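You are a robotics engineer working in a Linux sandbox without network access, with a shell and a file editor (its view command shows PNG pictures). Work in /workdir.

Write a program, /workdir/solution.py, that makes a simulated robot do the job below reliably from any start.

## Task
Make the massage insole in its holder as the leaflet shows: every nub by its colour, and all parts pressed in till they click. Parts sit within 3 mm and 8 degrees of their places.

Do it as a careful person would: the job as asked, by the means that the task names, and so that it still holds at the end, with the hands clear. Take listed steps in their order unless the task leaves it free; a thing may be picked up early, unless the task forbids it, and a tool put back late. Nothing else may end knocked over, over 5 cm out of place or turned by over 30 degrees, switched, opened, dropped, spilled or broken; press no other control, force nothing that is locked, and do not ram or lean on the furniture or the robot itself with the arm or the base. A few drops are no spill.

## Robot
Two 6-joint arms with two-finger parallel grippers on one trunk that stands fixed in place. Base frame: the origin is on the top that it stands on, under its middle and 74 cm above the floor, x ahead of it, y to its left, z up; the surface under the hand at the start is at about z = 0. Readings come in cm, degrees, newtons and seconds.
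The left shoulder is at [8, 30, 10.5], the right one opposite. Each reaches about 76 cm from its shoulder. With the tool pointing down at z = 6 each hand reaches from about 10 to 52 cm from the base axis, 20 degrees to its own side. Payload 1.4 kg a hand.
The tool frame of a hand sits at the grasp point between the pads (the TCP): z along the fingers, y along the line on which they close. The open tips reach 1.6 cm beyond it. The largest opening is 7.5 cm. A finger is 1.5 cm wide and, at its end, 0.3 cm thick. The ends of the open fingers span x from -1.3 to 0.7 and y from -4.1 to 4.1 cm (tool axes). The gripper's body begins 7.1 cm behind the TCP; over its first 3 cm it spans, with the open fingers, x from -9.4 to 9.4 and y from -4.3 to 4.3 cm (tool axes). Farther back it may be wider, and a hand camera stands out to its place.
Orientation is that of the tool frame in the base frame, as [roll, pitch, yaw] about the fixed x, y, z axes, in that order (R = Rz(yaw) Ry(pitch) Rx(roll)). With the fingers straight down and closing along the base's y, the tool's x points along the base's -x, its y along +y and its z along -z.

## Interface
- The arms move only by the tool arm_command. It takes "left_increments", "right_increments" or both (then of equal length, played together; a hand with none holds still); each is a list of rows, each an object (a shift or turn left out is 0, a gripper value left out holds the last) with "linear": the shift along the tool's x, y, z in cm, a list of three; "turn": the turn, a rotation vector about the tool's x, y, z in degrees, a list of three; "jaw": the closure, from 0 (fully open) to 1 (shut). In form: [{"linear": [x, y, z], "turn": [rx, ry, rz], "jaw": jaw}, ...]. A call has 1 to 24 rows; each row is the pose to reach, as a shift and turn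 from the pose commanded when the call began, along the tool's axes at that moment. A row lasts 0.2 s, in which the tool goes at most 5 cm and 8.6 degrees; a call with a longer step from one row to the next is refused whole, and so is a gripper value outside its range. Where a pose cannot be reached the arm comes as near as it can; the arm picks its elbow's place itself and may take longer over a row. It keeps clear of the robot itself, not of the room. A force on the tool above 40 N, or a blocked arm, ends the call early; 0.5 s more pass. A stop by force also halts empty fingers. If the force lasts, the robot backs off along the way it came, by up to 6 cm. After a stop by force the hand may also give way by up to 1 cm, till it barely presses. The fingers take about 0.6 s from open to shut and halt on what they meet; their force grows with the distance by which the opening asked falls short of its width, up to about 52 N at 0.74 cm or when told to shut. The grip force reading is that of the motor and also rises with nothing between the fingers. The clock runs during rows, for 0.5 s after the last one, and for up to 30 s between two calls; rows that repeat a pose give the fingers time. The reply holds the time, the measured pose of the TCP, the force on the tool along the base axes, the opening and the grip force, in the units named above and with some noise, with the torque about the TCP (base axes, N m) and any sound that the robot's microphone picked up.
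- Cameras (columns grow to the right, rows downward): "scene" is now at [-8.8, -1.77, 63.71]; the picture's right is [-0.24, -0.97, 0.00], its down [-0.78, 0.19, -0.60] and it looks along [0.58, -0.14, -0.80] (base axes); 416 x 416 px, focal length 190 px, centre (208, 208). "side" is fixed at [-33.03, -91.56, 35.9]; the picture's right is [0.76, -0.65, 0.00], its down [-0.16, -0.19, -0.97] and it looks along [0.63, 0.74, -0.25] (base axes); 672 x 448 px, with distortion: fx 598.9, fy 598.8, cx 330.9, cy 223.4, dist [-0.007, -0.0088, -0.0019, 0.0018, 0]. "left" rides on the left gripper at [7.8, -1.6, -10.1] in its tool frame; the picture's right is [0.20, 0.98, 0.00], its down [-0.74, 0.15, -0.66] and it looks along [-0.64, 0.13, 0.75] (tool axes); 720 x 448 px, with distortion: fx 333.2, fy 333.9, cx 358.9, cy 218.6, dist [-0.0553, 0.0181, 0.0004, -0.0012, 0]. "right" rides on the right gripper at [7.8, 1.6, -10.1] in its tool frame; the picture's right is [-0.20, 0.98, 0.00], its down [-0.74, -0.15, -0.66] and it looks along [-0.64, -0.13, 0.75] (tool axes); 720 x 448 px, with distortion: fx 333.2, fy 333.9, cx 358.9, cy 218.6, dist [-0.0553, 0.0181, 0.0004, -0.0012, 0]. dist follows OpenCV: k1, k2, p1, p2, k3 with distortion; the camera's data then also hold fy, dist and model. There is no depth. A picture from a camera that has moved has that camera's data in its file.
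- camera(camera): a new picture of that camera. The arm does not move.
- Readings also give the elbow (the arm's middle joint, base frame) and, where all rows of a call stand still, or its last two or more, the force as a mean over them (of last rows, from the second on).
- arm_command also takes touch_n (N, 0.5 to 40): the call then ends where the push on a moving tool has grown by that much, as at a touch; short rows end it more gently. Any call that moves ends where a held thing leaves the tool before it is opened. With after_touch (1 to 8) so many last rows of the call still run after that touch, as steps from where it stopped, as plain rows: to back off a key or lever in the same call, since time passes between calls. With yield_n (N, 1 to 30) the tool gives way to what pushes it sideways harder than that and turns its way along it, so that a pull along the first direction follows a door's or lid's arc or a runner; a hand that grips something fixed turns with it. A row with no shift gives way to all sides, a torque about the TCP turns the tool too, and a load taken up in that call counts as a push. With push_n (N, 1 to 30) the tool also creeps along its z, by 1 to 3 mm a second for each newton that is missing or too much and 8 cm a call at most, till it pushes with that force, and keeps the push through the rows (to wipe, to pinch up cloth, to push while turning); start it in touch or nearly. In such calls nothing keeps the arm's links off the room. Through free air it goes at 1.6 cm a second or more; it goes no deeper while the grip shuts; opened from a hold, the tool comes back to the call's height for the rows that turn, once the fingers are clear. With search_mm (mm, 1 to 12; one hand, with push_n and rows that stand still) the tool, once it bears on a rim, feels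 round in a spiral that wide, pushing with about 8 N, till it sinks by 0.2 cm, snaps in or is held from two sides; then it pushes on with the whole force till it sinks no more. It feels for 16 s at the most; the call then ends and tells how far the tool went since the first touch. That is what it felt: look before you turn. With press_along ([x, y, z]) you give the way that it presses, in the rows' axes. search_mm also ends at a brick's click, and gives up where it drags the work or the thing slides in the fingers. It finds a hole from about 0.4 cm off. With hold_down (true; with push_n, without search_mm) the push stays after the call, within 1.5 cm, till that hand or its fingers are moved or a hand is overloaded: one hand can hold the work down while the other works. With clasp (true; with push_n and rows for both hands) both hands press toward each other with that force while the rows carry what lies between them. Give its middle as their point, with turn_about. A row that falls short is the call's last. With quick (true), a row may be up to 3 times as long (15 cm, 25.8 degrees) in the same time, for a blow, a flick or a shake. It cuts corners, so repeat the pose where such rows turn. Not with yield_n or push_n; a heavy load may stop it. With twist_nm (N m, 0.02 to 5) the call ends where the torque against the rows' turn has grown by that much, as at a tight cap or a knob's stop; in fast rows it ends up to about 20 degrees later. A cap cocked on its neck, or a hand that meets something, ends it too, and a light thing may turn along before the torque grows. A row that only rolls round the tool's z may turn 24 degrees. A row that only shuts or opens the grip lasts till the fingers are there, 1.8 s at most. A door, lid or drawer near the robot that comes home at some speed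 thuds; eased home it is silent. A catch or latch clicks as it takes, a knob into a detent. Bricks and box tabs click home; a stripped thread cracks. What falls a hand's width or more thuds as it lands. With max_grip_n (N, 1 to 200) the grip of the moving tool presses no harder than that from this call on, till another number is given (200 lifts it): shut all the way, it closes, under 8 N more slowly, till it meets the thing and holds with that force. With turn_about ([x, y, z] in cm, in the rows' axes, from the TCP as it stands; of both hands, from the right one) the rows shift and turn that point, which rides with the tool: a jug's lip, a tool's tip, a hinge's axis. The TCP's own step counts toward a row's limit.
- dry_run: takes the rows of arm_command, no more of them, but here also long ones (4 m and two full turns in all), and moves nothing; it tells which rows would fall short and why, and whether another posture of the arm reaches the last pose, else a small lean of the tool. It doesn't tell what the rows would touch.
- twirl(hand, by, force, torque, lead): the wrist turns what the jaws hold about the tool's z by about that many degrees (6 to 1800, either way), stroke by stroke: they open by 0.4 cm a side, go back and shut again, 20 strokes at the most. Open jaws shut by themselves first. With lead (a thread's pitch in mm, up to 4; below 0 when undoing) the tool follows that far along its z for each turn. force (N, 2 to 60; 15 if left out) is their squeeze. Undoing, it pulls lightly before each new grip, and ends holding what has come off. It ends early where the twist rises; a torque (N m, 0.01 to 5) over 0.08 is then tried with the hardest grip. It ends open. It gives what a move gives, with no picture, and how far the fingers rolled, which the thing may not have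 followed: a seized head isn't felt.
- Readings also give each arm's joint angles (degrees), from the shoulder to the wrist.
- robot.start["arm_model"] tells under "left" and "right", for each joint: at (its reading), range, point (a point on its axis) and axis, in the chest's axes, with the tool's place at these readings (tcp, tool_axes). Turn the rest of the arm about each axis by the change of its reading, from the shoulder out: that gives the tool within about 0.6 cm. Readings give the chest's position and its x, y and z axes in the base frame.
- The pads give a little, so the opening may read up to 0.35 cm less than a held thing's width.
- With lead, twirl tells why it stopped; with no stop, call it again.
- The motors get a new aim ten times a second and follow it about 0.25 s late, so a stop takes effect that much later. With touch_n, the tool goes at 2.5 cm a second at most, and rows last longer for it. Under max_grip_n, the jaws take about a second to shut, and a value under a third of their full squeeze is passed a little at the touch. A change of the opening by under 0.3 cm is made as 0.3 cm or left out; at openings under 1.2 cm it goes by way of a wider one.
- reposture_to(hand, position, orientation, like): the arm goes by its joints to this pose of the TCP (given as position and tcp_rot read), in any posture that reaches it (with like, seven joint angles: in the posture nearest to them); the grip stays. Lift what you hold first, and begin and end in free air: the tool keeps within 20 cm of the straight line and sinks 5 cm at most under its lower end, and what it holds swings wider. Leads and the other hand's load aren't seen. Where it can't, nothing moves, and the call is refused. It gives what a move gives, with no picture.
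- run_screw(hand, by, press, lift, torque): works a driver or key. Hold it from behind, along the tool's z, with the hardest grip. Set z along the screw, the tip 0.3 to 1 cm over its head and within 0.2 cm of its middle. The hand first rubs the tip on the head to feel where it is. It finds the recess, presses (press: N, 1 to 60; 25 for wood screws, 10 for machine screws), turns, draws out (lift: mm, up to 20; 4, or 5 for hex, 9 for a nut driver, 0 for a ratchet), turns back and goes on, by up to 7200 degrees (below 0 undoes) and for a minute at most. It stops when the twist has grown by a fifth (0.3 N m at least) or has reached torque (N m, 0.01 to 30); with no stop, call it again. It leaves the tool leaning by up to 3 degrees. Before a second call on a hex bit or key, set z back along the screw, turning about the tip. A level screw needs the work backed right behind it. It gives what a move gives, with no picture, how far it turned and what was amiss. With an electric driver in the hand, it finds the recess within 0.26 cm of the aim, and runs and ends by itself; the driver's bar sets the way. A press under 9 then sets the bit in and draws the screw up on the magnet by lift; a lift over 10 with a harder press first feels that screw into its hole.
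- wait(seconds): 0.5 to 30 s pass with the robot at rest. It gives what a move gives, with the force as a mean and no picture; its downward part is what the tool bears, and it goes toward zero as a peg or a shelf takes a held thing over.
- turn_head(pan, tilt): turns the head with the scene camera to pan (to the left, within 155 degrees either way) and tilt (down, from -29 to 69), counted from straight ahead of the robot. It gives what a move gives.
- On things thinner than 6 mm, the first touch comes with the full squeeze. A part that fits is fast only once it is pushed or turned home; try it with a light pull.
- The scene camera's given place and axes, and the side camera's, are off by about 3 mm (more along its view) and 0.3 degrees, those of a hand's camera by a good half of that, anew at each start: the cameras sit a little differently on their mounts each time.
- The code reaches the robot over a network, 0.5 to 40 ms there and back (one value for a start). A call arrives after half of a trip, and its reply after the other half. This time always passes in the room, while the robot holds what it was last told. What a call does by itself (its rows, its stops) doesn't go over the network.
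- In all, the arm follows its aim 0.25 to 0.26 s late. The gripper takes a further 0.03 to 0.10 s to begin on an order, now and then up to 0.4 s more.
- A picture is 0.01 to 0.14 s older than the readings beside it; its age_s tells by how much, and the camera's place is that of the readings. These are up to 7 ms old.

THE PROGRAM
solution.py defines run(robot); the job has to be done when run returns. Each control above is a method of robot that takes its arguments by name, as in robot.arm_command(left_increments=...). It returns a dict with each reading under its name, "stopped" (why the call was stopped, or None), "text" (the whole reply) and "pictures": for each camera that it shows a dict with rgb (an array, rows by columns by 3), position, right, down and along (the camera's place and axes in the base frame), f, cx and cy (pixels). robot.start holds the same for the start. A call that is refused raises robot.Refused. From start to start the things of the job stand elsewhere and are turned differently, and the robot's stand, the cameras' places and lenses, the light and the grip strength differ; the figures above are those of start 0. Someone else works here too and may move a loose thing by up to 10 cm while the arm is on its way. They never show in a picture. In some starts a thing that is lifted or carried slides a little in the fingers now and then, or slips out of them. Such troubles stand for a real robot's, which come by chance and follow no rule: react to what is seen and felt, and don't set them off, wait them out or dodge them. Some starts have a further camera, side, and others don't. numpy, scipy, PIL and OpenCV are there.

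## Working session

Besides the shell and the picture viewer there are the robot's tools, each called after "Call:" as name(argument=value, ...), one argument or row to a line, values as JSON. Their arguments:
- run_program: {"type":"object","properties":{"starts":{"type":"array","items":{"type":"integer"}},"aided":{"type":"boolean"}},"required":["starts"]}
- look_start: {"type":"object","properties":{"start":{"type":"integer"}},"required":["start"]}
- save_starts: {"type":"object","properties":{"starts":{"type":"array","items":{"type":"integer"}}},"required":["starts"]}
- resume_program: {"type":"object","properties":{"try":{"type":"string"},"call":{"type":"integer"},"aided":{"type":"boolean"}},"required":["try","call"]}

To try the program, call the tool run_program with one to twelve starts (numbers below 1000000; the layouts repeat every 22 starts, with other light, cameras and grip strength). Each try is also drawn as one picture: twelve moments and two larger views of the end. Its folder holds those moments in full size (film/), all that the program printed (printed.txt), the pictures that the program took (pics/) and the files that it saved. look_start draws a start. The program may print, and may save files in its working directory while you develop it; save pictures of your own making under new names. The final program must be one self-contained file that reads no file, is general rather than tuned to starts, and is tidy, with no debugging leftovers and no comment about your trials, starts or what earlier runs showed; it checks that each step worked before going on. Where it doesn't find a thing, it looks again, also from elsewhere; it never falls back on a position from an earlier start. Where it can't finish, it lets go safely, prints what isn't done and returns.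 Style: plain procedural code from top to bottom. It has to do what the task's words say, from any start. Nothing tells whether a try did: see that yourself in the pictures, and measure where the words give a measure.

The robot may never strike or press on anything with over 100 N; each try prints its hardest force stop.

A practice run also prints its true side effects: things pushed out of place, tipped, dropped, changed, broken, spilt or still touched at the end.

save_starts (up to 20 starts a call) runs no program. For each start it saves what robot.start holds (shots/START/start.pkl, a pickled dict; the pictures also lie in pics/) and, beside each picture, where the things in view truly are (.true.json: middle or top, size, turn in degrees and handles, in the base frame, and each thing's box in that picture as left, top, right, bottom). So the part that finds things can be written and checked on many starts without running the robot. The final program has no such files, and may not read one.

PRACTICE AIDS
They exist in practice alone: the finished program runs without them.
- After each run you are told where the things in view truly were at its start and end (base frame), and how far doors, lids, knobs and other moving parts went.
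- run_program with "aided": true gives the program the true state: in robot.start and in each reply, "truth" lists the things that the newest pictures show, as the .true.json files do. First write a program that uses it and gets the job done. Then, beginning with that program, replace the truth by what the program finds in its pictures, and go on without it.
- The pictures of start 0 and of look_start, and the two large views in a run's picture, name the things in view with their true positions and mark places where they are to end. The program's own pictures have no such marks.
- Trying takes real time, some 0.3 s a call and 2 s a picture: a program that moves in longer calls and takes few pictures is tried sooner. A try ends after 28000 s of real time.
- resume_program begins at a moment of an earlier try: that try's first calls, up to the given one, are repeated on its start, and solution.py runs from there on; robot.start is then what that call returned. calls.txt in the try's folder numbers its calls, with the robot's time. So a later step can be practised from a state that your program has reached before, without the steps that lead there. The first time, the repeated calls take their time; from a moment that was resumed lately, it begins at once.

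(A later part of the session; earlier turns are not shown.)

```bash
sed -n 420,900p /workdir/solution.py
```

```text
def find_board(view, centre, radius, z, yaws):
    """Search for the grid of nubs and sockets, as spots that stand out. Gives a score and a pose."""
    density = 4
    image, valid = from_above(view, np.log(view.rgb + 10), centre, radius + 15, z + 0.4, density)
    ground = cv2.medianBlur(np.uint8(image * 45), 15) / np.float32(45)
    spots = np.linalg.norm(cv2.GaussianBlur(image - ground, (0, 0), 1.2), axis=2)
    around = cv2.dilate(spots, np.uint8(np.abs(np.hypot(*np.mgrid[-11:12, -11:12]) - 10) < 1))
    score = cv2.GaussianBlur(cv2.dilate(np.clip((spots - around) / 0.3, 0, 1), np.ones((3, 3))), (0, 0), 1.0)
    score = np.where(valid, score, 0.25).astype(np.float32)
    sockets = np.c_[SOCKETS, np.zeros(len(SOCKETS))]
    return best_placement([score], lambda yaw: apply(flat(0, 0, 0, yaw), sockets), centre, radius, z, yaws, density)


def chroma(image):
    """Colours free of brightness, from a picture of logarithms."""
    return image[..., :2] - image[..., 2:]


def colour_of(view, frame):
    """The colour of the nub that stands at a pose, or None if it is hidden."""
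    spots = project(view, apply(frame, turned([(0.15, 0.7), (0.3, 0.7)])))
    seen = np.median(chroma(sample(view.soft, spots[None]))[0], axis=0)
    if in_sight(view, spots).all():
        return min(COLOURS, key=lambda colour: np.linalg.norm(seen - COLOURS[colour]))


def find_pad(view, colour, half_size, centre, radius, z, yaws):
    """Search for a patch of a pad's colour and size. Gives a score and a pose, whose yaw is only a guess."""
    density = 5
    image, valid = from_above(view, view.soft, centre, radius + 5, z + 0.6, density)
    tint = np.where(valid, image @ SHADES[colour], np.nan)
    score = np.nan_to_num(np.clip((tint - np.nanmedian(np.r_[tint.ravel(), 0])) / 0.3, 0, 1)).astype(np.float32)
    rings = np.vstack([turned([(size, 0)])[::2] * (*half_size, 0) + (0, 0, size > 1) for size in (0.4, 0.8, 1.4)])
    return best_placement([1.5 * score, -2 * score], lambda yaw: apply(flat(0, 0, 0, yaw), rings), centre, radius, z,
                          [np.mean(yaws)], density)


def taken(places, known):
    """Which places are those of known things, and not well above them."""
    offsets = places[..., None, :] - known
    return np.any((np.hypot(offsets[..., 0], offsets[..., 1]) < 0.9) & (offsets[..., 2] < 1), axis=-1)


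def find_spots(views, part, centre, radius, known):
    """Places round centre where the views agree on a patch of a part's colour and size, the likeliest first."""
    steps = np.arange(-radius, radius, 0.25)
    places = np.stack(np.meshgrid(centre[0] + steps, centre[1] + steps, np.arange(0.6, 4.3, 0.4)), -1)
    places = places.reshape(len(steps), -1, 3)
    ring, scores = turned([(1, 0)])[::3, :2], 1.0 * (places[..., 0] < TABLE_DEPTH) * ~taken(places, known)
    for view in views:
        tint, pixels = view.soft @ np.float32(SHADES[part.colour]), project(view, places)
        scale = view.focal / ((places - view.camera[:3, 3]) @ view.camera[:3, 2]).clip(1)[..., None]
        inner, outer = (np.array([sample(tint, pixels + size * scale * point) for point in ring])
                        for size in (0.65 * part.half_size[1], 1.35 * part.half_size[0]))
        contrast = np.mean(np.tanh((np.minimum(inner, inner.mean(0)) - outer) / 0.25).clip(0), 0)
        scores *= np.where(in_sight(view, pixels), contrast, 0.25)
    spots = []
    for _ in range(6):
        spots.append(places.reshape(-1, 3)[scores.argmax()])
        scores[np.linalg.norm((places - spots[-1])[..., :2], axis=-1) < 0.4 + part.half_size[1]] = 0
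    return spots


def evidence(views, part, frame, reach):
    """How much of a part's contour at a pose the views bear out, less what they miss."""
    total = 0
    for view in views:
        rows = part_contour(part, apply(np.linalg.inv(frame), view.camera[:3, 3]))[0]
        pixels, across = normals(view, apply(frame, rows[:, :3]), apply(frame, rows[:, :3] + 0.05 * rows[:, 3:]))
        if in_sight(view, pixels).mean() > 0.7:
            total += max(slide(view, pixels, across, part.colour, reach)[1] - 0.4, 0) * len(rows) / 60
    return total / len(views)


def rest_poses(views, part, middle):
    """For each attitude in which a part can rest, its likeliest pose with the head at middle, and the reverse one."""
    poses = []
    for attitude in part.attitudes:
        options = [flat(*middle, yaw) @ pose(turn=attitude) @ pose((0, 0, -MIDDLE)) for yaw in range(0, 360, 15)]
        best = np.argmax([evidence(views, part, option, 8) for option in options])
        poses += [options[best], options[best - len(options) // 2]] if any(attitude) else [options[best]]
    return poses


def fit_loose(views, part, frame):
    """Fit a part to several views, from a guessed pose. Gives the pose, and the share of its contour on an edge."""
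    noise = np.diag(np.square([0.1, 0.1, 0.1, 1, 1, 1]))
    for reaches, turn in (((14, 8, 5, 3), 10), ((6, 4, 2, 2), 5)):
        fits = [fit(view, lambda eye: part_contour(part, eye), frame, [0.4] * 3 + [turn] * 3, part.colour, reaches)
                for view in views]
        weights = [np.linalg.inv(found.covariance + noise) * (found.share ** 2 + 0.001) for found in fits]
        change = sum(weight @ difference(found.pose, frame) for weight, found in zip(weights, fits))
        frame = nudged(frame, np.linalg.solve(sum(weights), change))
    return frame, np.mean([found.share for found in fits])


# ---------------------------------------------------------------- the arms
# The joints trail their command by LAG, and truly stand off their readings by offsets that are learnt from pictures.

class Trouble(Exception):
    """A step can't be done."""


class Lost(Exception):
    """A part is neither in the fingers nor where it was. The argument is a place near which it may lie."""


def read(arm, reply):
    tool = pose(reply[arm.name + '_position'])
    tool[:3, :3] = Rotation.from_euler('xyz', reply[arm.name + '_tcp_rot'], degrees=True).as_matrix()
    arm.joints, arm.gap, arm.reply = inverse(arm.side, tool), reply[arm.name + '_finger_gap'], reply
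    for sound in re.findall('snap|click|pop', ' '.join(re.findall('heard.*', reply['text']))):
        arm.clicked = sound != 'pop'
        arm.clicks += 1 if arm.clicked else -1
    if arm.gap < 0.5 * arm.load or arm.load and 'left the tool' in (reply['stopped'] or ''):
        arm.aim, arm.synced, arm.load = arm.joints, False, 0
        raise Lost(hand(arm)[:3, 3])


def make_arm(robot, name):
    side = SIDES[name]
    mount = pose(np.multiply(CAMERA_PLACE, (1, side, 1)))
    mirror = [[side, 1, 1], [1, side, side], [side, 1, 1]]
    mount[:3, :3] = Rotation.from_matrix(np.multiply(CAMERA_AXES, mirror)).as_matrix()
    arm = SimpleNamespace(robot=robot, name=name, side=side, mount=mount, offsets=np.zeros(6), synced=False,
                          covariance=np.diag(np.square([0.2, 1.5, 1.5, 2.5, 2.0, 3.0])),
                          clicked=False, clicks=0, load=0, taken_at=None)
    read(arm, robot.start)
    arm.aim = arm.joints
    arm.park = flat(6, 30 * side, 0, PARK_SWING * side) @ hand_pose((PARK_RADIUS, 0, PARK_HEIGHT), 0, 15)
    return arm


def hand(arm):
    """The true pose of the tool, as far as it is known."""
    return forward(arm.side, arm.joints + arm.offsets)


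def margin(arm, frame):
    """How far from its end the most strained joint stays at a pose."""
    joints = inverse(arm.side, frame) - arm.offsets
    return min(np.min(joints - JOINT_LOW), np.min(JOINT_HIGH - joints))


def bearing(arm, point):
    return np.degrees(np.arctan2(point[1] - 30 * arm.side, point[0] - 6))


def within_reach(arm, frame):
    """The pose, with the fingers leant away from the arm's base as far as it takes to reach it."""
    angle = np.radians(bearing(arm, frame[:3, 3]))
    leant = [nudged(frame, lean * np.array([0, 0, 0, np.sin(angle), -np.cos(angle), 0])) for lean in range(0, 40, 2)]
    return max(leant, key=lambda option: min(margin(arm, option), 2))


def viewpoint(arm, target, distance, yaw=None):
    """A pose from which the hand's camera sees the target above the fingertips."""
    yaw = bearing(arm, target) if yaw is None else yaw
    options = [hand_pose(target, yaw, tilt, apply(arm.mount, (0, -0.3 * distance, 0.95 * distance)))
               for tilt in range(-10, 41, 5)]
    return max(options, key=lambda option: min(margin(arm, option), 3))


def lag(joints):
    return LAG + (0, np.clip((joints[1] - 30) / 100, 0, 0.4), 0, 0, 0, 0)


def send(arm, aims, jaw=None, **options):
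    """Command the sets of joint angles in turn, with rows between them where they lie far apart."""
    steps, closure = [], {} if jaw is None else {'jaw': jaw}
    for first, last in zip([arm.aim] + aims, aims):
        change = difference(forward(arm.side, last), forward(arm.side, first))
        count = int(max(np.linalg.norm(change[:3]) / 4.6, np.linalg.norm(change[3:]) / 8)) + 1
        steps += list(np.linspace(first, last, count + 1)[1:])
    for first in range(0, len(steps), 24):
        back, rows = np.linalg.inv(forward(arm.side, arm.aim)), []
        for arm.aim in steps[first:first + 24]:
            step = difference(back @ forward(arm.side, arm.aim), np.eye(4))
            rows.append({'linear': step[:3].tolist(), 'turn': step[3:].tolist(), **closure})
        reply = arm.robot.arm_command(**{arm.name + '_increments': rows}, **options)
        read(arm, reply)
        if reply['stopped'] or 'out of reach' in reply['text']:
            arm.aim, arm.synced = arm.joints, False
            break
    return reply


def path(arm, start, goal, pace):
    """Poses from start to goal that swing round the arm's base, at most pace apart."""
    base = pose((6, 30 * arm.side, 0))
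    first, last = (complex(*(frame - base)[:2, 3]) for frame in (start, goal))
    swing = np.degrees(np.angle(last / first))

    def swung(share):
        return base @ flat(0, 0, 0, swing * share) @ np.linalg.inv(base)

    change = difference(swung(-1) @ goal, start)
    length = np.hypot(np.linalg.norm(change[:3]), np.radians(swing) * max(abs(first), abs(last)))
    turn = np.linalg.norm(change[3:] + (0, 0, swing))
    count = int(max(length / pace, turn / 5.5)) + 1
    shares = np.arange(1, count + 1) / count
    if count > 2:
        shares = np.r_[shares[:-1], 1 - 0.35 / count, 1]
    return [swung(share) @ nudged(start, change * share) for share in shares]


def drive(arm, goal, jaw=None, pace=3.2, **options):
    """Go to a pose, each joint's command leading it by its lag."""
    joints, slack, aims = arm.joints, arm.aim - arm.joints, []
    for frame in path(arm, hand(arm), goal, pace):
        if margin(arm, frame) < 0:
            frame = within_reach(arm, frame)
        wanted = inverse(arm.side, frame) - arm.offsets
        slack = np.clip(slack + 6 * (wanted - joints), -lag(wanted), lag(wanted))
        joints = wanted
        aims.append(wanted + slack)
    return send(arm, aims, jaw, **options)


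def synchronise(arm):
    """A stop leaves the commanded pose unknown. In free air, command a known one."""
    if not arm.synced:
        aim = forward(arm.side, arm.aim)
        orientation = Rotation.from_matrix(aim[:3, :3]).as_euler('xyz', degrees=True)
        with suppress(arm.robot.Refused):
            read(arm, arm.robot.reposture_to(hand=arm.name, position=aim[:3, 3].tolist(),
                                             orientation=orientation.tolist(),
                                             like=arm.reply[arm.name + '_joint angles']))
            arm.synced = True


def travel(arm, goal, jaw=None, height=8.0):
    """Rise, cross over the work, and come down to a pose in free air. Tells whether the arm got there."""
    here = hand(arm)
    far = np.linalg.norm(difference(goal, here)[:2]) > 1.5 or not arm.synced
    stops = [raised(frame, height - frame[2, 3]) for frame in (here, goal) if far and frame[2, 3] < height - 1]
    for stop in stops + [goal]:
        for _ in range(3):
            if drive(arm, stop, jaw if stop is goal else None)['stopped']:
                return False
            if np.abs(arm.aim - arm.joints).max() > 3:
                arm.aim, arm.synced = arm.joints, False
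            if np.linalg.norm(difference(stop, hand(arm))[:3]) < 1.5:
                break
        else:
            return False
        if hand(arm)[2, 3] > height - 1.5:
            synchronise(arm)
    return True


def parked(arm):
    return np.linalg.norm(difference(arm.park, hand(arm))[:3]) < 3


def park(arm):
    """Swing the arm out of the way of the other one and of the head's camera."""
    if not parked(arm):
        travel(arm, arm.park, height=PARK_HEIGHT - 2)


def lower(arm, goal, point, tolerance):
    """Come down to a pose, anew till a point of the tool lies within tolerance of its place, along the tool's axes."""
    bias = np.zeros(3)
    for _ in range(4):
        drive(arm, pose(bias) @ goal, pace=0.8)
        miss = apply(goal, point) - apply(hand(arm), point)
        if np.all(np.abs(apply(np.linalg.inv(levelled(goal)), goal[:3, 3] + miss)) < tolerance):
            return True
        bias += 0.6 * miss
        drive(arm, raised(goal, 1.5))
        if miss[2] < -0.7:
            break
    return False


def wrist_step(arm, tip, target):
    """The turns of the shoulder and the wrist's joints that take a frame on the tool to a place and heading."""
    slopes = jacobian(arm.side, arm.joints + arm.offsets, tip[:3, 3])[np.ix_([0, 1, 2, 5], [1, 3, 4, 5])]
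    return np.linalg.solve(slopes, difference(target, hand(arm) @ tip)[[0, 1, 2, 5]])


def poise(arm, tip, target, height):
    """Hold a frame on the tool so that the shoulder alone would lower it by height onto the target.

    The wrist sticks and slips, so it always comes in from the same side, anew till it is there.
    """
    rise = jacobian(arm.side, arm.joints + arm.offsets, tip[:3, 3])[2, 1]
    lift = wrist_step(arm, tip, target)[0] + height / rise
    upper = arm.joints[:3] + (0, lift + np.clip(3 * lift, -1.2, 0.4), 0)
    aims = [np.r_[(arm.aim[:3] + upper) / 2, arm.joints[3:]], np.r_[upper, arm.joints[3:]]]
    for attempt in range(4):
        wrist = arm.joints[3:] + wrist_step(arm, tip, target)[1:] + 0.85 * LAG[3:]
        send(arm, aims + [np.r_[upper, wrist - run_up] for run_up in (1.2, 1.8, 1.8, 1.2, 0.6, 0.0)])
        short = wrist_step(arm, tip, target)
        if np.hypot(*short[1:3]) < 0.16 + 0.04 * attempt or not arm.synced:
            return
        aims = []


def leaning(arm, point, force):
    """How far the joints' commands must lead them to push a point of the tool straight down."""
    return -force * np.degrees(jacobian(arm.side, arm.joints + arm.offsets, point)[2]) / 100 / STIFFNESS


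def probe(arm, point, depth):
    """Lower a point of the tool by the shoulder alone, then push on lightly."""
    start = np.r_[arm.joints[0], arm.aim[1], arm.joints[2:]]
    landed = start.copy()
    landed[1] = arm.joints[1] + 0.75 - depth / jacobian(arm.side, arm.joints + arm.offsets, point)[2, 1]
    push = leaning(arm, point, 5)
    send(arm, list(np.linspace(start, landed, 4)) + [landed + share * push for share in (0.3, 0.65, 1)])


def press(arm, point, force):
    """Push a point of the tool straight down, and ease off again."""
    pushing = arm.joints + leaning(arm, point, force)
    send(arm, list(np.linspace(arm.aim, pushing, 7)[1:]) + [pushing] * 2)
    send(arm, list(np.linspace(arm.aim, arm.joints, 4)[1:]))


def jaw_for(gap):
    return float(np.clip(1 - gap / 7.5, 0, 1))


def set_jaw(arm, gap, **options):
    return send(arm, [arm.aim], jaw_for(gap), **options)


def let_go(arm, widening=0.8):
    arm.load = 0
    set_jaw(arm, arm.gap + widening)
    drive(arm, raised(hand(arm), 3), pace=1.0)


def calibrate_camera(arm):
    """Find how the camera sits on the hand from the outline of the wide open fingers."""
    view = make_view(arm.robot.camera(camera=arm.name)['pictures'][arm.name], arm.mount)
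    contours = [straight_edges(np.multiply(FINGER, (1, side, 1))[::side], [12, 12, 3, 4, 20][::side])
                for side in (1, -1)]
    found = fit(view, lambda eye: contours, np.eye(4), [0.2] * 6, 'dark')
    if found.share > 0.65:
        arm.mount = np.linalg.inv(found.pose) @ arm.mount
    return found.share > 0.65


def hide(view, points, margin=4):
    """Mark the part of the picture that a convex thing covers."""
    hull = cv2.convexHull(project(view, points).astype(np.int32))
    cv2.fillConvexPoly(view.clear, hull, 0)
    cv2.polylines(view.clear, [hull], True, 0, 2 * margin)


def look(arm):
    view = make_view(arm.robot.camera(camera=arm.name)['pictures'][arm.name], hand(arm) @ arm.mount)
    finger = np.array(FINGER + FINGER_ROOT) - (0, (7.5 - arm.gap) / 2, 0)
    for side in (1, -1):
        hide(view, apply(hand(arm), finger * (1, side, 1)))
    view.clear[335:, 80:640] = 0
    return view


def learn(arm, found, z):
    """Learn the joint offsets from a thing that lies level at height z."""
    local = np.linalg.inv(hand(arm)) @ found.pose

    def misfit(offsets):
        frame = forward(arm.side, arm.joints + offsets) @ local
        return np.r_[frame[2, 3] - z, np.degrees([-frame[1, 2], frame[0, 2]])]

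    slopes = np.array([misfit(arm.offsets + 0.01 * unit) - misfit(arm.offsets) for unit in np.eye(6)]).T / 0.01
    arm.covariance = arm.covariance + np.eye(6) * 0.05 ** 2
    noise = 0.12 ** 2 * slopes @ slopes.T + 4 * found.covariance[2:5, 2:5] + np.diag([0.03, 0.1, 0.1]) ** 2
    gain = arm.covariance @ slopes.T @ np.linalg.inv(slopes @ arm.covariance @ slopes.T + noise)
    arm.offsets = arm.offsets - gain @ misfit(arm.offsets)
    arm.covariance = arm.covariance - gain @ slopes @ arm.covariance


# ---------------------------------------------------------------- keeping track of things
# Each arm remembers where it saw a thing, and from which joint angles, so that its own errors cancel.

def make_thing(name, z, shape, kind, search, least, **more):
    """A thing to look for. Unless it has fallen, it lies level at height z."""
    thing = SimpleNamespace(name=name, z=z, shape=shape, kind=kind, search=search, least=least, slides=0,
                            large=True, fallen=False, rough=None, seen={})
    vars(thing).update(more)
    return thing


def make_pad(name, colour, body):
    return make_thing(name, SOCKET_TOP, lambda eye: [silhouette(body, eye, 60)], colour,
                      lambda view, *area: find_pad(view, colour, body[:, :2].max(0), *area), 30, large=False)


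def where(arm, thing):
    if arm.name not in thing.seen:
        return thing.rough
    joints, local = thing.seen[arm.name]
    return forward(arm.side, joints + arm.offsets) @ local


def remember(arm, thing, frame):
    thing.seen[arm.name] = arm.joints, np.linalg.inv(hand(arm)) @ frame


def sight(work, arm, thing, view):
    """Find a thing in a picture: where it was, else round about. Tells whether it was found."""
    last, lean = where(arm, thing), 6 if thing.fallen else 3
    for radius, turn in ((0, 0), (4, 8), (18, 40))[arm.name not in thing.seen:3 if thing.search else 1]:
        guess, spread, reaches = last, [0.5, 0.5, 0.5, 1, 1, 1], (16, 8, 5, 3, 2, 2)
        if radius:
            guess = thing.search(view, last[:2, 3], radius, thing.z, yaw_of(last) + np.arange(-turn, turn + 1, 2))[1]
            spread, reaches = [1, 1, 1, lean, lean, 3], (22, 14, 10, 6, 4, 2, 2)
        if not thing.large:
            spread = np.r_[spread[:2], 0.25, 0.5, 0.5, 30 if radius else 1]
        elif not radius and np.abs(arm.joints - thing.seen[arm.name][0]).max() < 8:
            spread = [0.15, 0.15, 0.1, 0.3, 0.3, 0.3]
        masked = copy(view)
        masked.clear = view.clear.copy()
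        for part in work.parts if thing is work.bed else []:
            if part.seated:
                hide(masked, apply(guess @ part.seat, part.body), 6)
        found = fit(masked, thing.shape, guess, spread, thing.kind, reaches, thing.slides)
        least = thing.least if radius else min(thing.least, 25)
        plausible = found.share > 0.6 if thing.fallen else found.share > 0.75 and slant_of(found.pose) < 10
        if plausible and found.count > least:
            if np.linalg.norm(difference(found.pose, last)[:2]) > 3:
                thing.seen = {}
            remember(arm, thing, found.pose)
            if thing.large and not thing.fallen:
                learn(arm, found, thing.z)
            place = where(arm, thing)
            thing.rough = place if thing.fallen else flat(*place[:2, 3], thing.z, yaw_of(place))
            for socket in work.nubs if thing is work.board else []:
                work.nubs[socket] = colour_of(view, found.pose @ pose((*socket, 0))) or work.nubs[socket]
            return True
    return False


def survey(work, things):
    """Search the whole table for things with the head's camera. What is hidden keeps its last known place."""
    view = make_view(work.robot.camera(camera='scene')['pictures']['scene'])
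    for thing in things:
        score, place = thing.search(view, np.array([28.0, 0.0]), 48, thing.z, np.arange(-42, 43, 3))
        thing.seen = {}
        if score > (0.3 if thing.large else 0.55) and place[0, 3] > 8:
            thing.rough = place


def bring(work, arm, goal, jaw=None, height=8.0):
    """Park the other arm and travel to a pose."""
    for other in work.arms:
        if other is not arm:
            park(other)
    work.arm, height = arm, PARK_HEIGHT - 2 if parked(arm) else height
    if not (travel(arm, goal, jaw, height) or travel(arm, goal, jaw, height + 3)):
        raise Trouble(f'the {arm.name} arm is blocked')


def look_at(work, arm, target, distance, turn):
    """Take a picture of a place from above, or from as near to that viewpoint as the arm gets."""
    with suppress(Trouble):
        bring(work, arm, viewpoint(arm, target, distance, bearing(arm, target) + turn), None if arm.load else 0.0, 11)
    return look(arm)


def locate(work, arm, thing):
    """Look for a thing from above, from more than one side, and with the head's camera if that fails."""
    for attempt, (distance, turn) in enumerate(((27, 0), (36, 30), (30, 0), (36, -30))):
        if attempt == 2:
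            park(arm)
            survey(work, [thing])
        if sight(work, arm, thing, look_at(work, arm, thing.rough[:3, 3], distance, turn)):
            return
    raise Trouble(f'the {thing.name} is not to be found') if thing.large else Lost(thing.rough[:3, 3])


def best_of(options):
    return max(options, key=lambda option: option.score)
```

```bash
sed -n 900,1440p /workdir/solution.py
```

```text
def scan(work, part, place, distance, radius):
    """Search round a place for a loose part, from three sides. Gives the evidence for it and its pose."""
    arm, target = work.arm, np.r_[place[:2], max(place[2], 2)]
    views = [look_at(work, arm, target, distance, turn) for turn in (40, -40, 0)]
    for thing in (work.bed, work.board):
        if arm.name in thing.seen and np.linalg.norm(thing.rough[:3, 3] - target) < 22:
            sight(work, arm, thing, views[-1])
    sockets = [(*socket, MIDDLE if socket in work.nubs else -0.9) for socket in SOCKETS]
    seats = [apply(other.seat, (0, 0, MIDDLE)) for other in work.parts
             if other.seated or part.nub and other.colour == 'green']
    known = np.vstack([apply(where(arm, work.board), sockets), apply(where(arm, work.bed), seats)])
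    found = []
    for spot in find_spots(views, part, target, radius, known):
        for guess in rest_poses(views, part, spot):
            frame, share = fit_loose(views, part, guess)
            doubt = 0.003 * abs(slant_of(frame) - slant_of(guess)) + 0.1 * (1 - share)
            doubt += taken(apply(frame, (0, 0, MIDDLE)), known)
            found.append(SimpleNamespace(score=evidence(views, part, frame, 10) - doubt, pose=frame))
    return best_of(found)


# ---------------------------------------------------------------- gripping

@dataclass
class Grip:
    way: str  # 'upright', or for a nub that lies on its side 'shifting' and then 'upending'
    arm: SimpleNamespace
    taking: np.ndarray  # the tool's pose in the part's frame, as planned
    width: float  # of the part, between the fingers
    seat: np.ndarray  # the pose that the part is to get, in the frame of the footbed or the holder
    score: float
    grasped: np.ndarray = None  # the part's pose in the tool's frame when the fingers shut
    held: np.ndarray = None  # the same, as last seen


def grip_pose(seat, yaw, tilt):
    """The tool's pose with the fingertips round a seat and just clear of it."""
    return hand_pose(apply(flat(*seat, yaw), (0.01 * tilt - 0.52, 0, 0.24)), yaw, tilt, FINGER_CORNER)


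def comfort(arm, tool):
    """How well a pose suits an arm: off the ends of its joints, elbow bent, clear of both arms' bases."""
    joints = inverse(arm.side, tool) - arm.offsets
    camera = np.hypot(*(apply(tool, arm.mount[:3, 3])[:2] - (6, 30 * arm.side)))
    other = np.hypot(*(tool[:2, 3] - (6, -30 * arm.side)))
    return (min(margin(arm, tool), 5) + 0.15 * min(inverse(arm.side, raised(tool, 2))[2], 45) + min(camera - 13, 0)
            + 0.1 * min(other - 25, 0) - 0.01 * abs(joints[5]))


def crowding(work, tool, width):
    """How much closer than they should the fingers come to the seated parts. The pose is in the footbed's frame."""
    fingers = apply(tool, [(x, side * (width / 2 + 0.45), 0.7) for x in np.linspace(-1.3, 0.7, 6) for side in (1, -1)])
    gaps = [(np.linalg.norm((fingers - part.seat[:3, 3])[:, :2] / part.half_size, axis=1).min() - 1) * part.half_size[1]
            for part in work.parts if part.seated]
    return 0.5 - min(gaps + [0.5])


def fouling(tool, width):
    """How deep the fingers would dip into the footbed or the holder. The pose is in the footbed's frame."""
    edge = [(0.75, 1.4), (-0.55, 1.4), (-1.3, 0.45), (-2.1, -0.55)]
    fingers = apply(tool, [(x, side * (width / 2 + 0.45), z) for x, z in edge for side in (1, -1)])
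    blocks = (np.float32(OUTLINE), 0), (np.float32(HOLDER_RIM)[:, :2].copy(), -FOOTBED_THICKNESS)
    return max([0] + [min(cv2.pointPolygonTest(rim, (x, y), True) + 0.2, top - z)
                      for rim, top in blocks for x, y, z in fingers])


def hindrance(work, part, tool, width):
    """What speaks against taking a loose part at a pose: things in the way, failed tries, fingers askew."""
    if not part.loose:
        return 0
    local = np.linalg.inv(work.bed.rough) @ tool
    blocked = sum(abs(tool[:3, 1] @ closing) > 0.85 for closing in part.blocked)
    askew = 25 * abs(tool[2, 1]) + 0.3 * max(145 - slant_of(tool), 0)
    return 15 * (crowding(work, local, width + 0.5) + fouling(local, width + 0.8)) + 8 * blocked + askew


def plan_upright(work, arm, part, source, base):
    """Choose an arm's grip for a part that stands at the pose source. Its seat lies in the frame base."""
    options = []
    for tilt in range(0, 37, 3):
        grips = [(grip_pose(part.grip_at, turn, tilt), width) for turn, width in zip(part.turns, part.widths)]
        taking = np.array([comfort(arm, source @ grip) - hindrance(work, part, source @ grip, width)
                           for grip, width in grips])
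        seating = np.array([comfort(arm, base @ part.seat @ grip) - 15 * crowding(work, part.seat @ grip, width)
                            for grip, width in grips])
        if not part.nub:
            taking = seating = np.minimum(taking, seating)
        score = min(taking.max(), seating.max()) + 0.1 * (taking.max() + seating.max()) - 0.08 * tilt
        turn = part.turns[seating.argmax()] - part.turns[taking.argmax()]
        options.append(Grip('upright', arm, *grips[taking.argmax()], part.seat @ flat(0, 0, 0, turn), score))
    return best_of(options)


def raking_pose(middle, heading):
    """A pose that takes a lying nub aslant from behind its head, so that it can be turned upright in the air."""
    return hand_pose(middle, heading, 48, (0.25, 0, 1.35))


def plan_upending(work, arm, part, source, base):
    """Choose the grip for a nub that lies ready on a ledge."""
    taking = np.linalg.inv(source) @ raking_pose(apply(source, (0, 0, MIDDLE)), heading_of(source))
    options = []
    for turn in range(0, 360, 10):
        seat = part.seat @ flat(0, 0, 0, turn) @ pose(turn=-6 * taking[:3, 1])
        score = comfort(arm, base @ seat @ taking) - 15 * crowding(work, seat @ taking, 1.2)
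        options.append(Grip('upending', arm, taking, 1.2, seat, score))
    return best_of(options)


def plan_shifting(work, arm, part, source, base):
    """Choose the grip that brings a lying nub to a ledge, with its stem as near toward the toes as can be."""
    options = []
    for (turn, width, middle), tilt in product(LYING_GRIPS, (0, 10, 20)):
        taking = hand_pose(apply(source, (0, 0, middle)), heading_of(source) + turn, tilt, (0.1, 0, 1.15))
        cost = hindrance(work, part, taking, width) + 0.05 * tilt + 6 * (width - 1.2)
        for ledge, heading in product(LEDGES, range(-105, 106, 15)):
            setting = hand_pose(ledge, heading + turn, tilt, (0.1, 0, 1.15))
            eases = [comfort(arm, tool) for tool in (taking, base @ setting, base @ raking_pose(ledge, 0))]
            score = min(eases) + 0.07 * sum(eases) - cost - 0.05 * abs(heading) - 3 * (abs(heading) > 15)
            local = np.linalg.inv(source) @ taking
            options.append(Grip('shifting', arm, local, width, setting @ np.linalg.inv(local), score))
    return best_of(options)


def stands(part, frame):
    return slant_of(frame) < (35 if part.nub else 55)


def plan(work, part, source, base):
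    """Choose the arm and the grip for a part, by the way it stands or lies."""
    if stands(part, source):
        planner = plan_upright
    elif part.nub:
        planner = plan_upending if part.source is work.bed else plan_shifting
    else:
        raise Trouble(f'the {part.name} has turned over')
    arms = [work.arm] if part.loose or part.source.fallen else work.arms
    grip = best_of([planner(work, arm, part, source, base) for arm in arms])
    if min(margin(grip.arm, frame @ grip.taking) for frame in (source, base @ grip.seat)) < -3:
        raise Trouble(f'no arm reaches both the {part.name} and its place')
    return grip


def next_socket(work, part):
    """The socket of the next nub of a part's colour."""
    sockets = [socket for colour in (part.colour, None) for socket in work.nubs if work.nubs[socket] == colour]
    if not sockets:
        raise Lost(work.board.rough[:3, 3])
    return sockets[0]


def reach_for(work, part):
    """Bring the open fingers round a part. Gives the grip."""
    source, base = part.source, work.holder if part is work.parts[0] else work.bed
    for _ in range(10):
        if source is work.board:
            socket = next_socket(work, part)
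            part.spot = pose((*socket, 0))
        grip = plan(work, part, source.rough @ part.spot, base.rough)
        arm = grip.arm
        unseen = [thing for thing in (base, source) if arm.name not in thing.seen]
        if unseen:
            locate(work, arm, unseen[0])
            continue
        opening = grip.width + (1.4 if part.nub else 2.0)
        bring(work, arm, raised(where(arm, source) @ part.spot @ grip.taking, 2.3), jaw_for(opening))
        if not (sight(work, arm, source, look(arm)) or part.loose):
            source.seen = {}
            continue
        goal = where(arm, source) @ part.spot @ grip.taking
        miss = difference(raised(goal, 2.3), hand(arm))
        if np.linalg.norm(miss[:3]) > 0.9 or np.linalg.norm(miss[3:]) > 6:
            continue
        if source is work.board and work.nubs[socket] != part.colour:
            continue
        if not lower(arm, goal, FINGER_CORNER, (0.25, 0.4, 0.16)):
            part.blocked.append(goal[:3, 1])
        elif part.loose or sight(work, arm, source, look(arm)):
            return grip
        drive(arm, raised(goal, 2.3))
    raise Lost(apply(source.rough, part.spot[:3, 3]))


def take(work, part):
    """Pick a part up, anew if the fingers find nothing or more than the part. Gives the grip."""
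    for _ in range(2 if part.loose else 5):
        grip = reach_for(work, part)
        arm, part.blocked = grip.arm, []
        place, relaxed = where(arm, part.source) @ part.spot, 0.3 * arm.aim + 0.7 * arm.joints
        for _ in range(3):
            reply = send(arm, [relaxed] * 4, 1.0, max_grip_n=part.squeeze)
            if reply[arm.name + '_finger_force'] > 0.75 * part.squeeze:
                break
        too_wide = arm.gap > grip.width + (0.25 if part.loose else 0)
        if part.source is work.board and not too_wide:
            del work.nubs[tuple(part.spot[:2, 3])]
        if arm.gap > 0.6 * grip.width and not too_wide:
            grip.held = np.linalg.inv(hand(arm)) @ place
            grip.held[1, 3] -= apply(grip.held, part.grip_at)[1]
            grip.grasped, arm.load, arm.taken_at = grip.held, arm.gap, hand(arm)
            drive(arm, raised(hand(arm), 3.5), pace=1.2)
            return grip
        let_go(arm, grip.width + 1.4 - arm.gap)
    raise Lost(place[:3, 3])


def look_in_hand(work, grip, part):
    """Take a picture, measure the held part in it and mask it out."""
    arm = grip.arm
    view = look(arm)
    local = copy(view)
    local.camera = arm.mount
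    if part is work.parts[0]:
        squash = np.array([1, min(arm.gap / grip.width, 1), 1])
        fits = [fit(local, lambda eye: [rows * np.tile(squash, 2) for rows in footbed_contour()], grip.held,
                    [0.4, 0.2, 0.4, 2, 4, 2], 'bright', (reach, 12, 8, 5, 3, 2, 2)) for reach in (20, 45)]
    else:
        firm = [0.05, 0.03, 0.05, 0.3, 0.3, 0.3] if part.source is work.board else [0.1, 0.05, 0.1, 0.4, 0.4, 1]
        slid = [0.15, 0.08, 0.15, 0.5, 1, 4]
        fits = [fit(local, lambda eye: part_contour(part, eye), grip.grasped, spread, part.colour, reaches)
                for spread, reaches in ((firm, (8, 5, 3, 2, 2)), (slid, (18, 12, 8, 5, 3, 2, 2)))]
    found = fits[int(fits[1].share > fits[0].share + 0.2)]
    if found.share > 0.6:
        grip.held = found.pose
    if part is work.parts[0]:
        cv2.fillPoly(view.clear, [project(local, apply(grip.held, part.body * (squash + 0.03))).astype(np.int32)], 0)
    else:
        hide(local, apply(grip.held, np.vstack([part.body, part.stem])), 7)
    return view


# ---------------------------------------------------------------- the steps

def carry_footbed(work, part):
    """Take the footbed, line it up over the holder and set it down between the pins."""
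    grip = take(work, part)
    arm, holder = grip.arm, work.holder

    def goal():
        return where(arm, holder) @ part.seat @ np.linalg.inv(grip.held)

    aside = 8 if hand(arm)[1, 3] > goal()[1, 3] else -8
    for _ in range(3):
        bring(work, arm, pose((0, aside, 3.5)) @ goal(), height=7.5)
        if sight(work, arm, holder, look_in_hand(work, grip, part)):
            break
        park(arm)
        survey(work, [holder])
    else:
        raise Trouble('the holder is not to be found')
    bring(work, arm, raised(goal(), 1.8), height=7.5)
    for _ in range(6):
        view = look_in_hand(work, grip, part)
        rim = fit(view, lambda eye: [straight_edges(HOLDER_RIM, (60, 20, 60))], where(arm, holder),
                  [0.02, 0.2, 0.1, 0.2, 0.2, 0.5], 'any', (8, 5, 3, 2, 2))
        seat = (rim.pose if rim.share > 0.6 else where(arm, holder)) @ part.seat
        miss = difference(seat, hand(arm) @ grip.held)
        if np.hypot(*miss[3:5]) > 2.5 or np.hypot(*miss[:2]) > 1:
            drive(arm, raised(hand(arm), 2))
            drive(arm, raised(goal(), 1.8), pace=1.2)
        elif np.hypot(*miss[:2]) > 0.12 or abs(miss[5]) > 0.5:
            poise(arm, grip.held, raised(seat, 0.9), 0.7)
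        else:
            break
    drive(arm, raised(hand(arm), seat[2, 3] - (hand(arm) @ grip.held)[2, 3] - 0.1), pace=0.5)
    let_go(arm, 7.5)


def misplacement(work, arm, part):
    """Look at the footbed. Gives how far its rim lies from its seat in the holder, along x, y and z."""
    locate(work, arm, work.bed)
    miss = apply(where(arm, work.bed), part.body) - apply(where(arm, work.holder) @ part.seat, part.body)
    return np.abs(miss).max(0)


def lay_footbed(work, part):
    """Lay the footbed into the holder, anew till it lies flat between the pins. Gives the arm that did it."""
    bed = work.bed
    for _ in range(4):
        try:
            carry_footbed(work, part)
            place = work.holder.rough[:3, 3]
        except Lost as lost:
            place = lost.args[0]
        bed.z, bed.fallen, bed.seen = HOLDER_TOP + FOOTBED_THICKNESS, True, {}
        bed.rough = flat(*place[:2], bed.z, yaw_of(work.holder.rough))
        if np.all(misplacement(work, work.arm, part) < (0.8, 0.8, 0.6)):
            bed.fallen, bed.rough = False, flat(*bed.rough[:2, 3], bed.z, yaw_of(bed.rough))
            return work.arm
    raise Trouble('the footbed does not lie in the holder')


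def insert(work, grip, part):
    """Set a held part's stem into its hole, by light touches that are each checked in a picture."""
    arm, bed, failures = grip.arm, work.bed, 0
    for _ in range(3):
        joints = inverse(arm.side, where(arm, bed) @ grip.seat @ np.linalg.inv(grip.held))
        joints[1] += 2.3 / jacobian(arm.side, joints)[2, 1]
        bring(work, arm, forward(arm.side, joints))
        aside, lead, sinking = np.zeros(3), np.zeros(3), False
        for touches in range(7):
            if not sight(work, arm, bed, look_in_hand(work, grip, part)):
                locate(work, arm, bed)
                break
            tip, hole = grip.held @ pose((0, 0, -STEM)), where(arm, bed) @ grip.seat
            miss = difference(hole, hand(arm) @ tip)
            if miss[2] > 0.4 and np.hypot(*miss[:2]) < 0.45:
                return True
            if np.hypot(*wrist_step(arm, tip, hole)[1:3]) > 3 or touches == 6:
                break
            sinking = miss[2] > 0.2 and not sinking
            if sinking:
                probe(arm, tip[:3, 3], 0.3)
                continue
            if touches:
                lead += np.clip(0.5 * (miss[:3] + aside), -0.12, 0.12) * (1, 1, 0)
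                aside = apply(flat(0, 0, 0, 137 * failures), (0.06 * np.sqrt(failures), 0, 0))
                failures += 1
            poise(arm, tip, pose(aside + lead) @ hole, 0.55)
            probe(arm, tip[:3, 3], (hand(arm) @ tip - hole)[2, 3] + 0.1)
    return False


def set_down(work, grip, place):
    """Set a held part down at a pose in the footbed's frame, and let go."""
    arm, local = grip.arm, place @ np.linalg.inv(grip.held)
    bring(work, arm, raised(where(arm, work.bed) @ local, 2.3))
    sight(work, arm, work.bed, look(arm))
    lower(arm, where(arm, work.bed) @ local, FINGER_CORNER, (0.35, 0.35, 0.25))
    let_go(arm)


def press_on_top(work, part):
    """Press a part that stands in its hole with the shut fingertips. Tells whether it clicked."""
    arm, tips = work.arm, (0, 0, 1.6)
    top = apply(part.seat, (0, 0, part.body[:, 2].max() + 0.15))
    for force in (22, 27):
        tilt, turn = max(product((0, 10, 20), range(-90, 91, 15)), key=lambda option: comfort(
            arm, work.bed.rough @ hand_pose(top, option[1], option[0], tips)) - 0.08 * option[0])
        local = hand_pose(top, turn, tilt, tips)
        bring(work, arm, raised(where(arm, work.bed) @ local, 2), 1.0)
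        if not sight(work, arm, work.bed, look(arm)):
            locate(work, arm, work.bed)
            continue
        if lower(arm, raised(where(arm, work.bed) @ local, 0.3), tips, (0.2, 0.2, 0.25)):
            probe(arm, tips, 0.4)
            press(arm, tips, force)
        drive(arm, raised(hand(arm), 2.5))
        if arm.clicked:
            return True
    return False


def find_loose(work, part, place):
    """Find a part that has come loose near a place, and look at it closely with an arm that can take it to its seat."""
    bed, sure, found, part.loose = work.bed, 0.38 if part.nub else 0.15, [], True
    for centre, distance, radius in ((place, 27, 11), (place, 38, 22), (bed.rough[:3, 3], 38, 22),
                                     (part.origin.rough[:3, 3], 38, 22)):
        found.append(scan(work, part, np.r_[centre[:2], 2], distance, radius))
        if found[-1].score > sure:
            break
    frame = best_of(found).pose
    middle = apply(frame, (0, 0, MIDDLE))
    if part.nub and not stands(part, frame):
        grips = [plan_shifting(work, arm, part, frame, bed.rough) for arm in work.arms]
    else:
        grips = [plan_upright(work, arm, part, flat(*middle, yaw_of(bed.rough)), bed.rough) for arm in work.arms]
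    arm = max(grips, key=lambda grip: min(grip.score, 9) + (grip.arm is work.arm)).arm
    if arm is not work.arm:
        locate(work, arm, bed)
    close = scan(work, part, middle, 19, 2)
    if close.score > 0.65 * sure:
        return close.pose
    if best_of(found).score > sure:
        return frame
    raise Trouble(f'the {part.name} is lost')


def note_loose(work, part, frame):
    """Make a loose part's pose the place to take it from. A nub that lies ready on a ledge goes by the footbed."""
    local = np.linalg.inv(where(work.arm, work.bed)) @ frame
    middle = apply(local, (0, 0, MIDDLE))
    if np.linalg.norm(middle - LEDGES, axis=1).min() < 1.2 and slant_of(local) > 75 and abs(heading_of(local)) < 25:
        part.source = work.bed
        part.spot = flat(*middle[:2], LEDGES[0][2], heading_of(local)) @ pose((MIDDLE, 0, 0), (0, -90, 0))
        return
    if stands(part, frame):
        frame = frame @ flat(0, 0, 0, -180 * round(yaw_of(local) / 180) if part.colour == 'orange' else -yaw_of(local))
        frame = levelled(frame) if slant_of(frame) < 9 else frame
    part.source = make_thing(part.name, frame[2, 3], lambda eye: part_contour(part, eye), part.colour, None, 8,
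                             large=False, fallen=True, rough=frame)
    part.spot = np.eye(4)
    remember(work.arm, part.source, frame)


def stands_in_hole(work, part):
    frame = part.source.rough @ part.spot
    miss = difference(frame, where(work.arm, work.bed) @ part.seat)
    return np.all(np.abs(miss[:3]) < 0.45) and slant_of(frame) < 16


def try_to_seat(work, part):
    """Take a part to its hole and press it in. Tells whether it clicked; if not, it lies near the hand."""
    if part.loose and stands_in_hole(work, part):
        return work.arm.clicked or press_on_top(work, part)
    grip = take(work, part)
    arm = grip.arm
    arm.clicked = False
    if grip.way == 'shifting':
        set_down(work, grip, grip.seat)
        return False
    if not insert(work, grip, part):
        set_down(work, grip, raised(grip.seat, STEM))
        return False
    press(arm, grip.held[:3, 3], 23 if grip.way == 'upright' else 4)
    let_go(arm)
    return arm.clicked or press_on_top(work, part)


def install(work, part):
    """Seat a part. If it gets lost on the way or does not click, find it and go on from where it lies."""
    for arm in work.arms:
        arm.clicked = False
    for _ in range(9):
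        try:
            if try_to_seat(work, part):
                part.seated = True
                return
            place = hand(work.arm)[:3, 3]
        except Lost as lost:
            place = lost.args[0]
        note_loose(work, part, find_loose(work, part, place))
    raise Trouble(f'the {part.name} does not click in')


def check_work(work, arm):
    """Lay the footbed again if it has left its seat, and press the parts again while a click is missing."""
    footbed, *parts = work.parts
    if misplacement(work, arm, footbed)[:2].max() > 1.2:
        work.bed.fallen = True
        locate(work, arm, work.bed)
        lay_footbed(work, footbed)

    def all_hold():
        return sum(arm.clicks for arm in work.arms) >= len(parts)

    for part in parts:
        if not all_hold():
            work.arm.clicked = False
            press_on_top(work, part)
    if not all_hold():
        raise Trouble('a part has sprung out of its catch')


def make_part(name, colour, source, seat, body, stem, turns, widths, **more):
    """A part that is to go from a spot on the thing source to its seat.

    The fingers can take it at the given turns. Its attitudes are the turns from upright in which it can rest.
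    """
    part = SimpleNamespace(name=name, colour=colour, origin=source, source=source, spot=np.eye(4), seat=pose(seat),
                           body=body, stem=stem, half_size=body[:, :2].max(0), nub=False, attitudes=[],
                           turns=turns, widths=np.broadcast_to(widths, len(turns)), grip_at=(0, 0, 0), squeeze=35,
                           loose=False, seated=False, blocked=[])
    vars(part).update(more)
    return part


def make_work(robot):
    """The arms, the things to look for, and the parts in the order in which they go in."""
    arms = [make_arm(robot, name) for name in SIDES]
    work = SimpleNamespace(robot=robot, arms=arms, arm=arms[0], nubs=dict.fromkeys(SOCKETS))
    work.holder = make_thing('holder', HOLDER_TOP, lambda eye: [footbed_outline(168) * (0.99, 0.985, 1, 1, 1, 1)],
                             'line', lambda view, *area: find_outline(view, 'line', *area), 30)
    work.bed = make_thing('footbed', RAIL_TOP + FOOTBED_THICKNESS, lambda eye: footbed_contour(), 'bright',
                          lambda view, *area: find_outline(view, 'bright', *area), 50)
    work.board = make_thing('nub board', SOCKET_TOP, lambda eye: board_contour(eye, work.nubs), 'any', find_board, 40,
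                            slides=2)
    heel, arch, around = turned(HEEL), turned(ARCH, ARCH_STRETCH), np.arange(-135, 136, 15)
    work.pads = [make_pad('heel cushion', 'green', heel), make_pad('arch support', 'orange', arch)]
    nubs = [make_part(colour + ' nub', colour, work.board, (*hole, 0), turned(NUB), turned(NUB_STEM), around, 1.2,
                      nub=True, attitudes=[(0, 0, 0), (0, 90, 0)]) for hole, colour in NUB_HOLES.items()]
    work.parts = [make_part('footbed', 'bright', work.bed, (0, 0, FOOTBED_THICKNESS), footbed_outline(60)[:, :3], None,
                            [WAIST_YAW], 6.3, grip_at=(*WAIST, -FOOTBED_THICKNESS), squeeze=20),
                  nubs[0],
                  make_part('heel cushion', 'green', work.pads[0], (*HEEL_HOLE, 0), heel, turned(HEEL_STEM), around, 4,
                            attitudes=[(0, 0, 0), (0, 28, 0)]),
                  make_part('arch support', 'orange', work.pads[1], (*ARCH_SLOT, 0), arch, turned(ARCH_STEM, 4),
                            [-90, 0, 90], [4.8, 2.6, 4.8], attitudes=[(0, 0, 0), (34, 0, 0), (90, 0, 0)]),
                  *nubs[1:]]
    return work


def prepare(work):
    """Check the hands' cameras, and find out roughly where everything is."""
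    for arm in work.arms:
        synchronise(arm)
        calibrate_camera(arm)
        park(arm)
    missing = [work.holder, work.bed, work.board]
    survey(work, missing)
    for pan in (0, 25, -25):
        missing = [thing for thing in missing if thing.rough is None]
        if missing:
            work.robot.turn_head(pan=pan, tilt=55)
            survey(work, missing)
    for thing in missing:
        if thing.rough is None:
            raise Trouble(f'the {thing.name} is not to be seen')
    for pad in work.pads:
        pad.rough = work.bed.rough
    survey(work, work.pads)


def withdraw(arm):
    """Put back what the hand may still hold, and take the hand clear of the work."""
    if arm.load:
        with suppress(Lost):
            travel(arm, raised(arm.taken_at, 2.5))
            drive(arm, arm.taken_at, pace=0.5, touch_n=12)
        let_go(arm)
    park(arm)


def run(robot):
    work = make_work(robot)
    pending = [part.name for part in work.parts] + ['last check']
    try:
        prepare(work)
        arm = lay_footbed(work, work.parts[0])
        del pending[0]
        for part in work.parts[1:]:
            install(work, part)
            del pending[0]
        check_work(work, arm)
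    except (Trouble, robot.Refused) as trouble:
        print(f'Stopped: {trouble}. Not done:', ', '.join(pending))
    for arm in work.arms:
        with suppress(robot.Refused):
            withdraw(arm)
```

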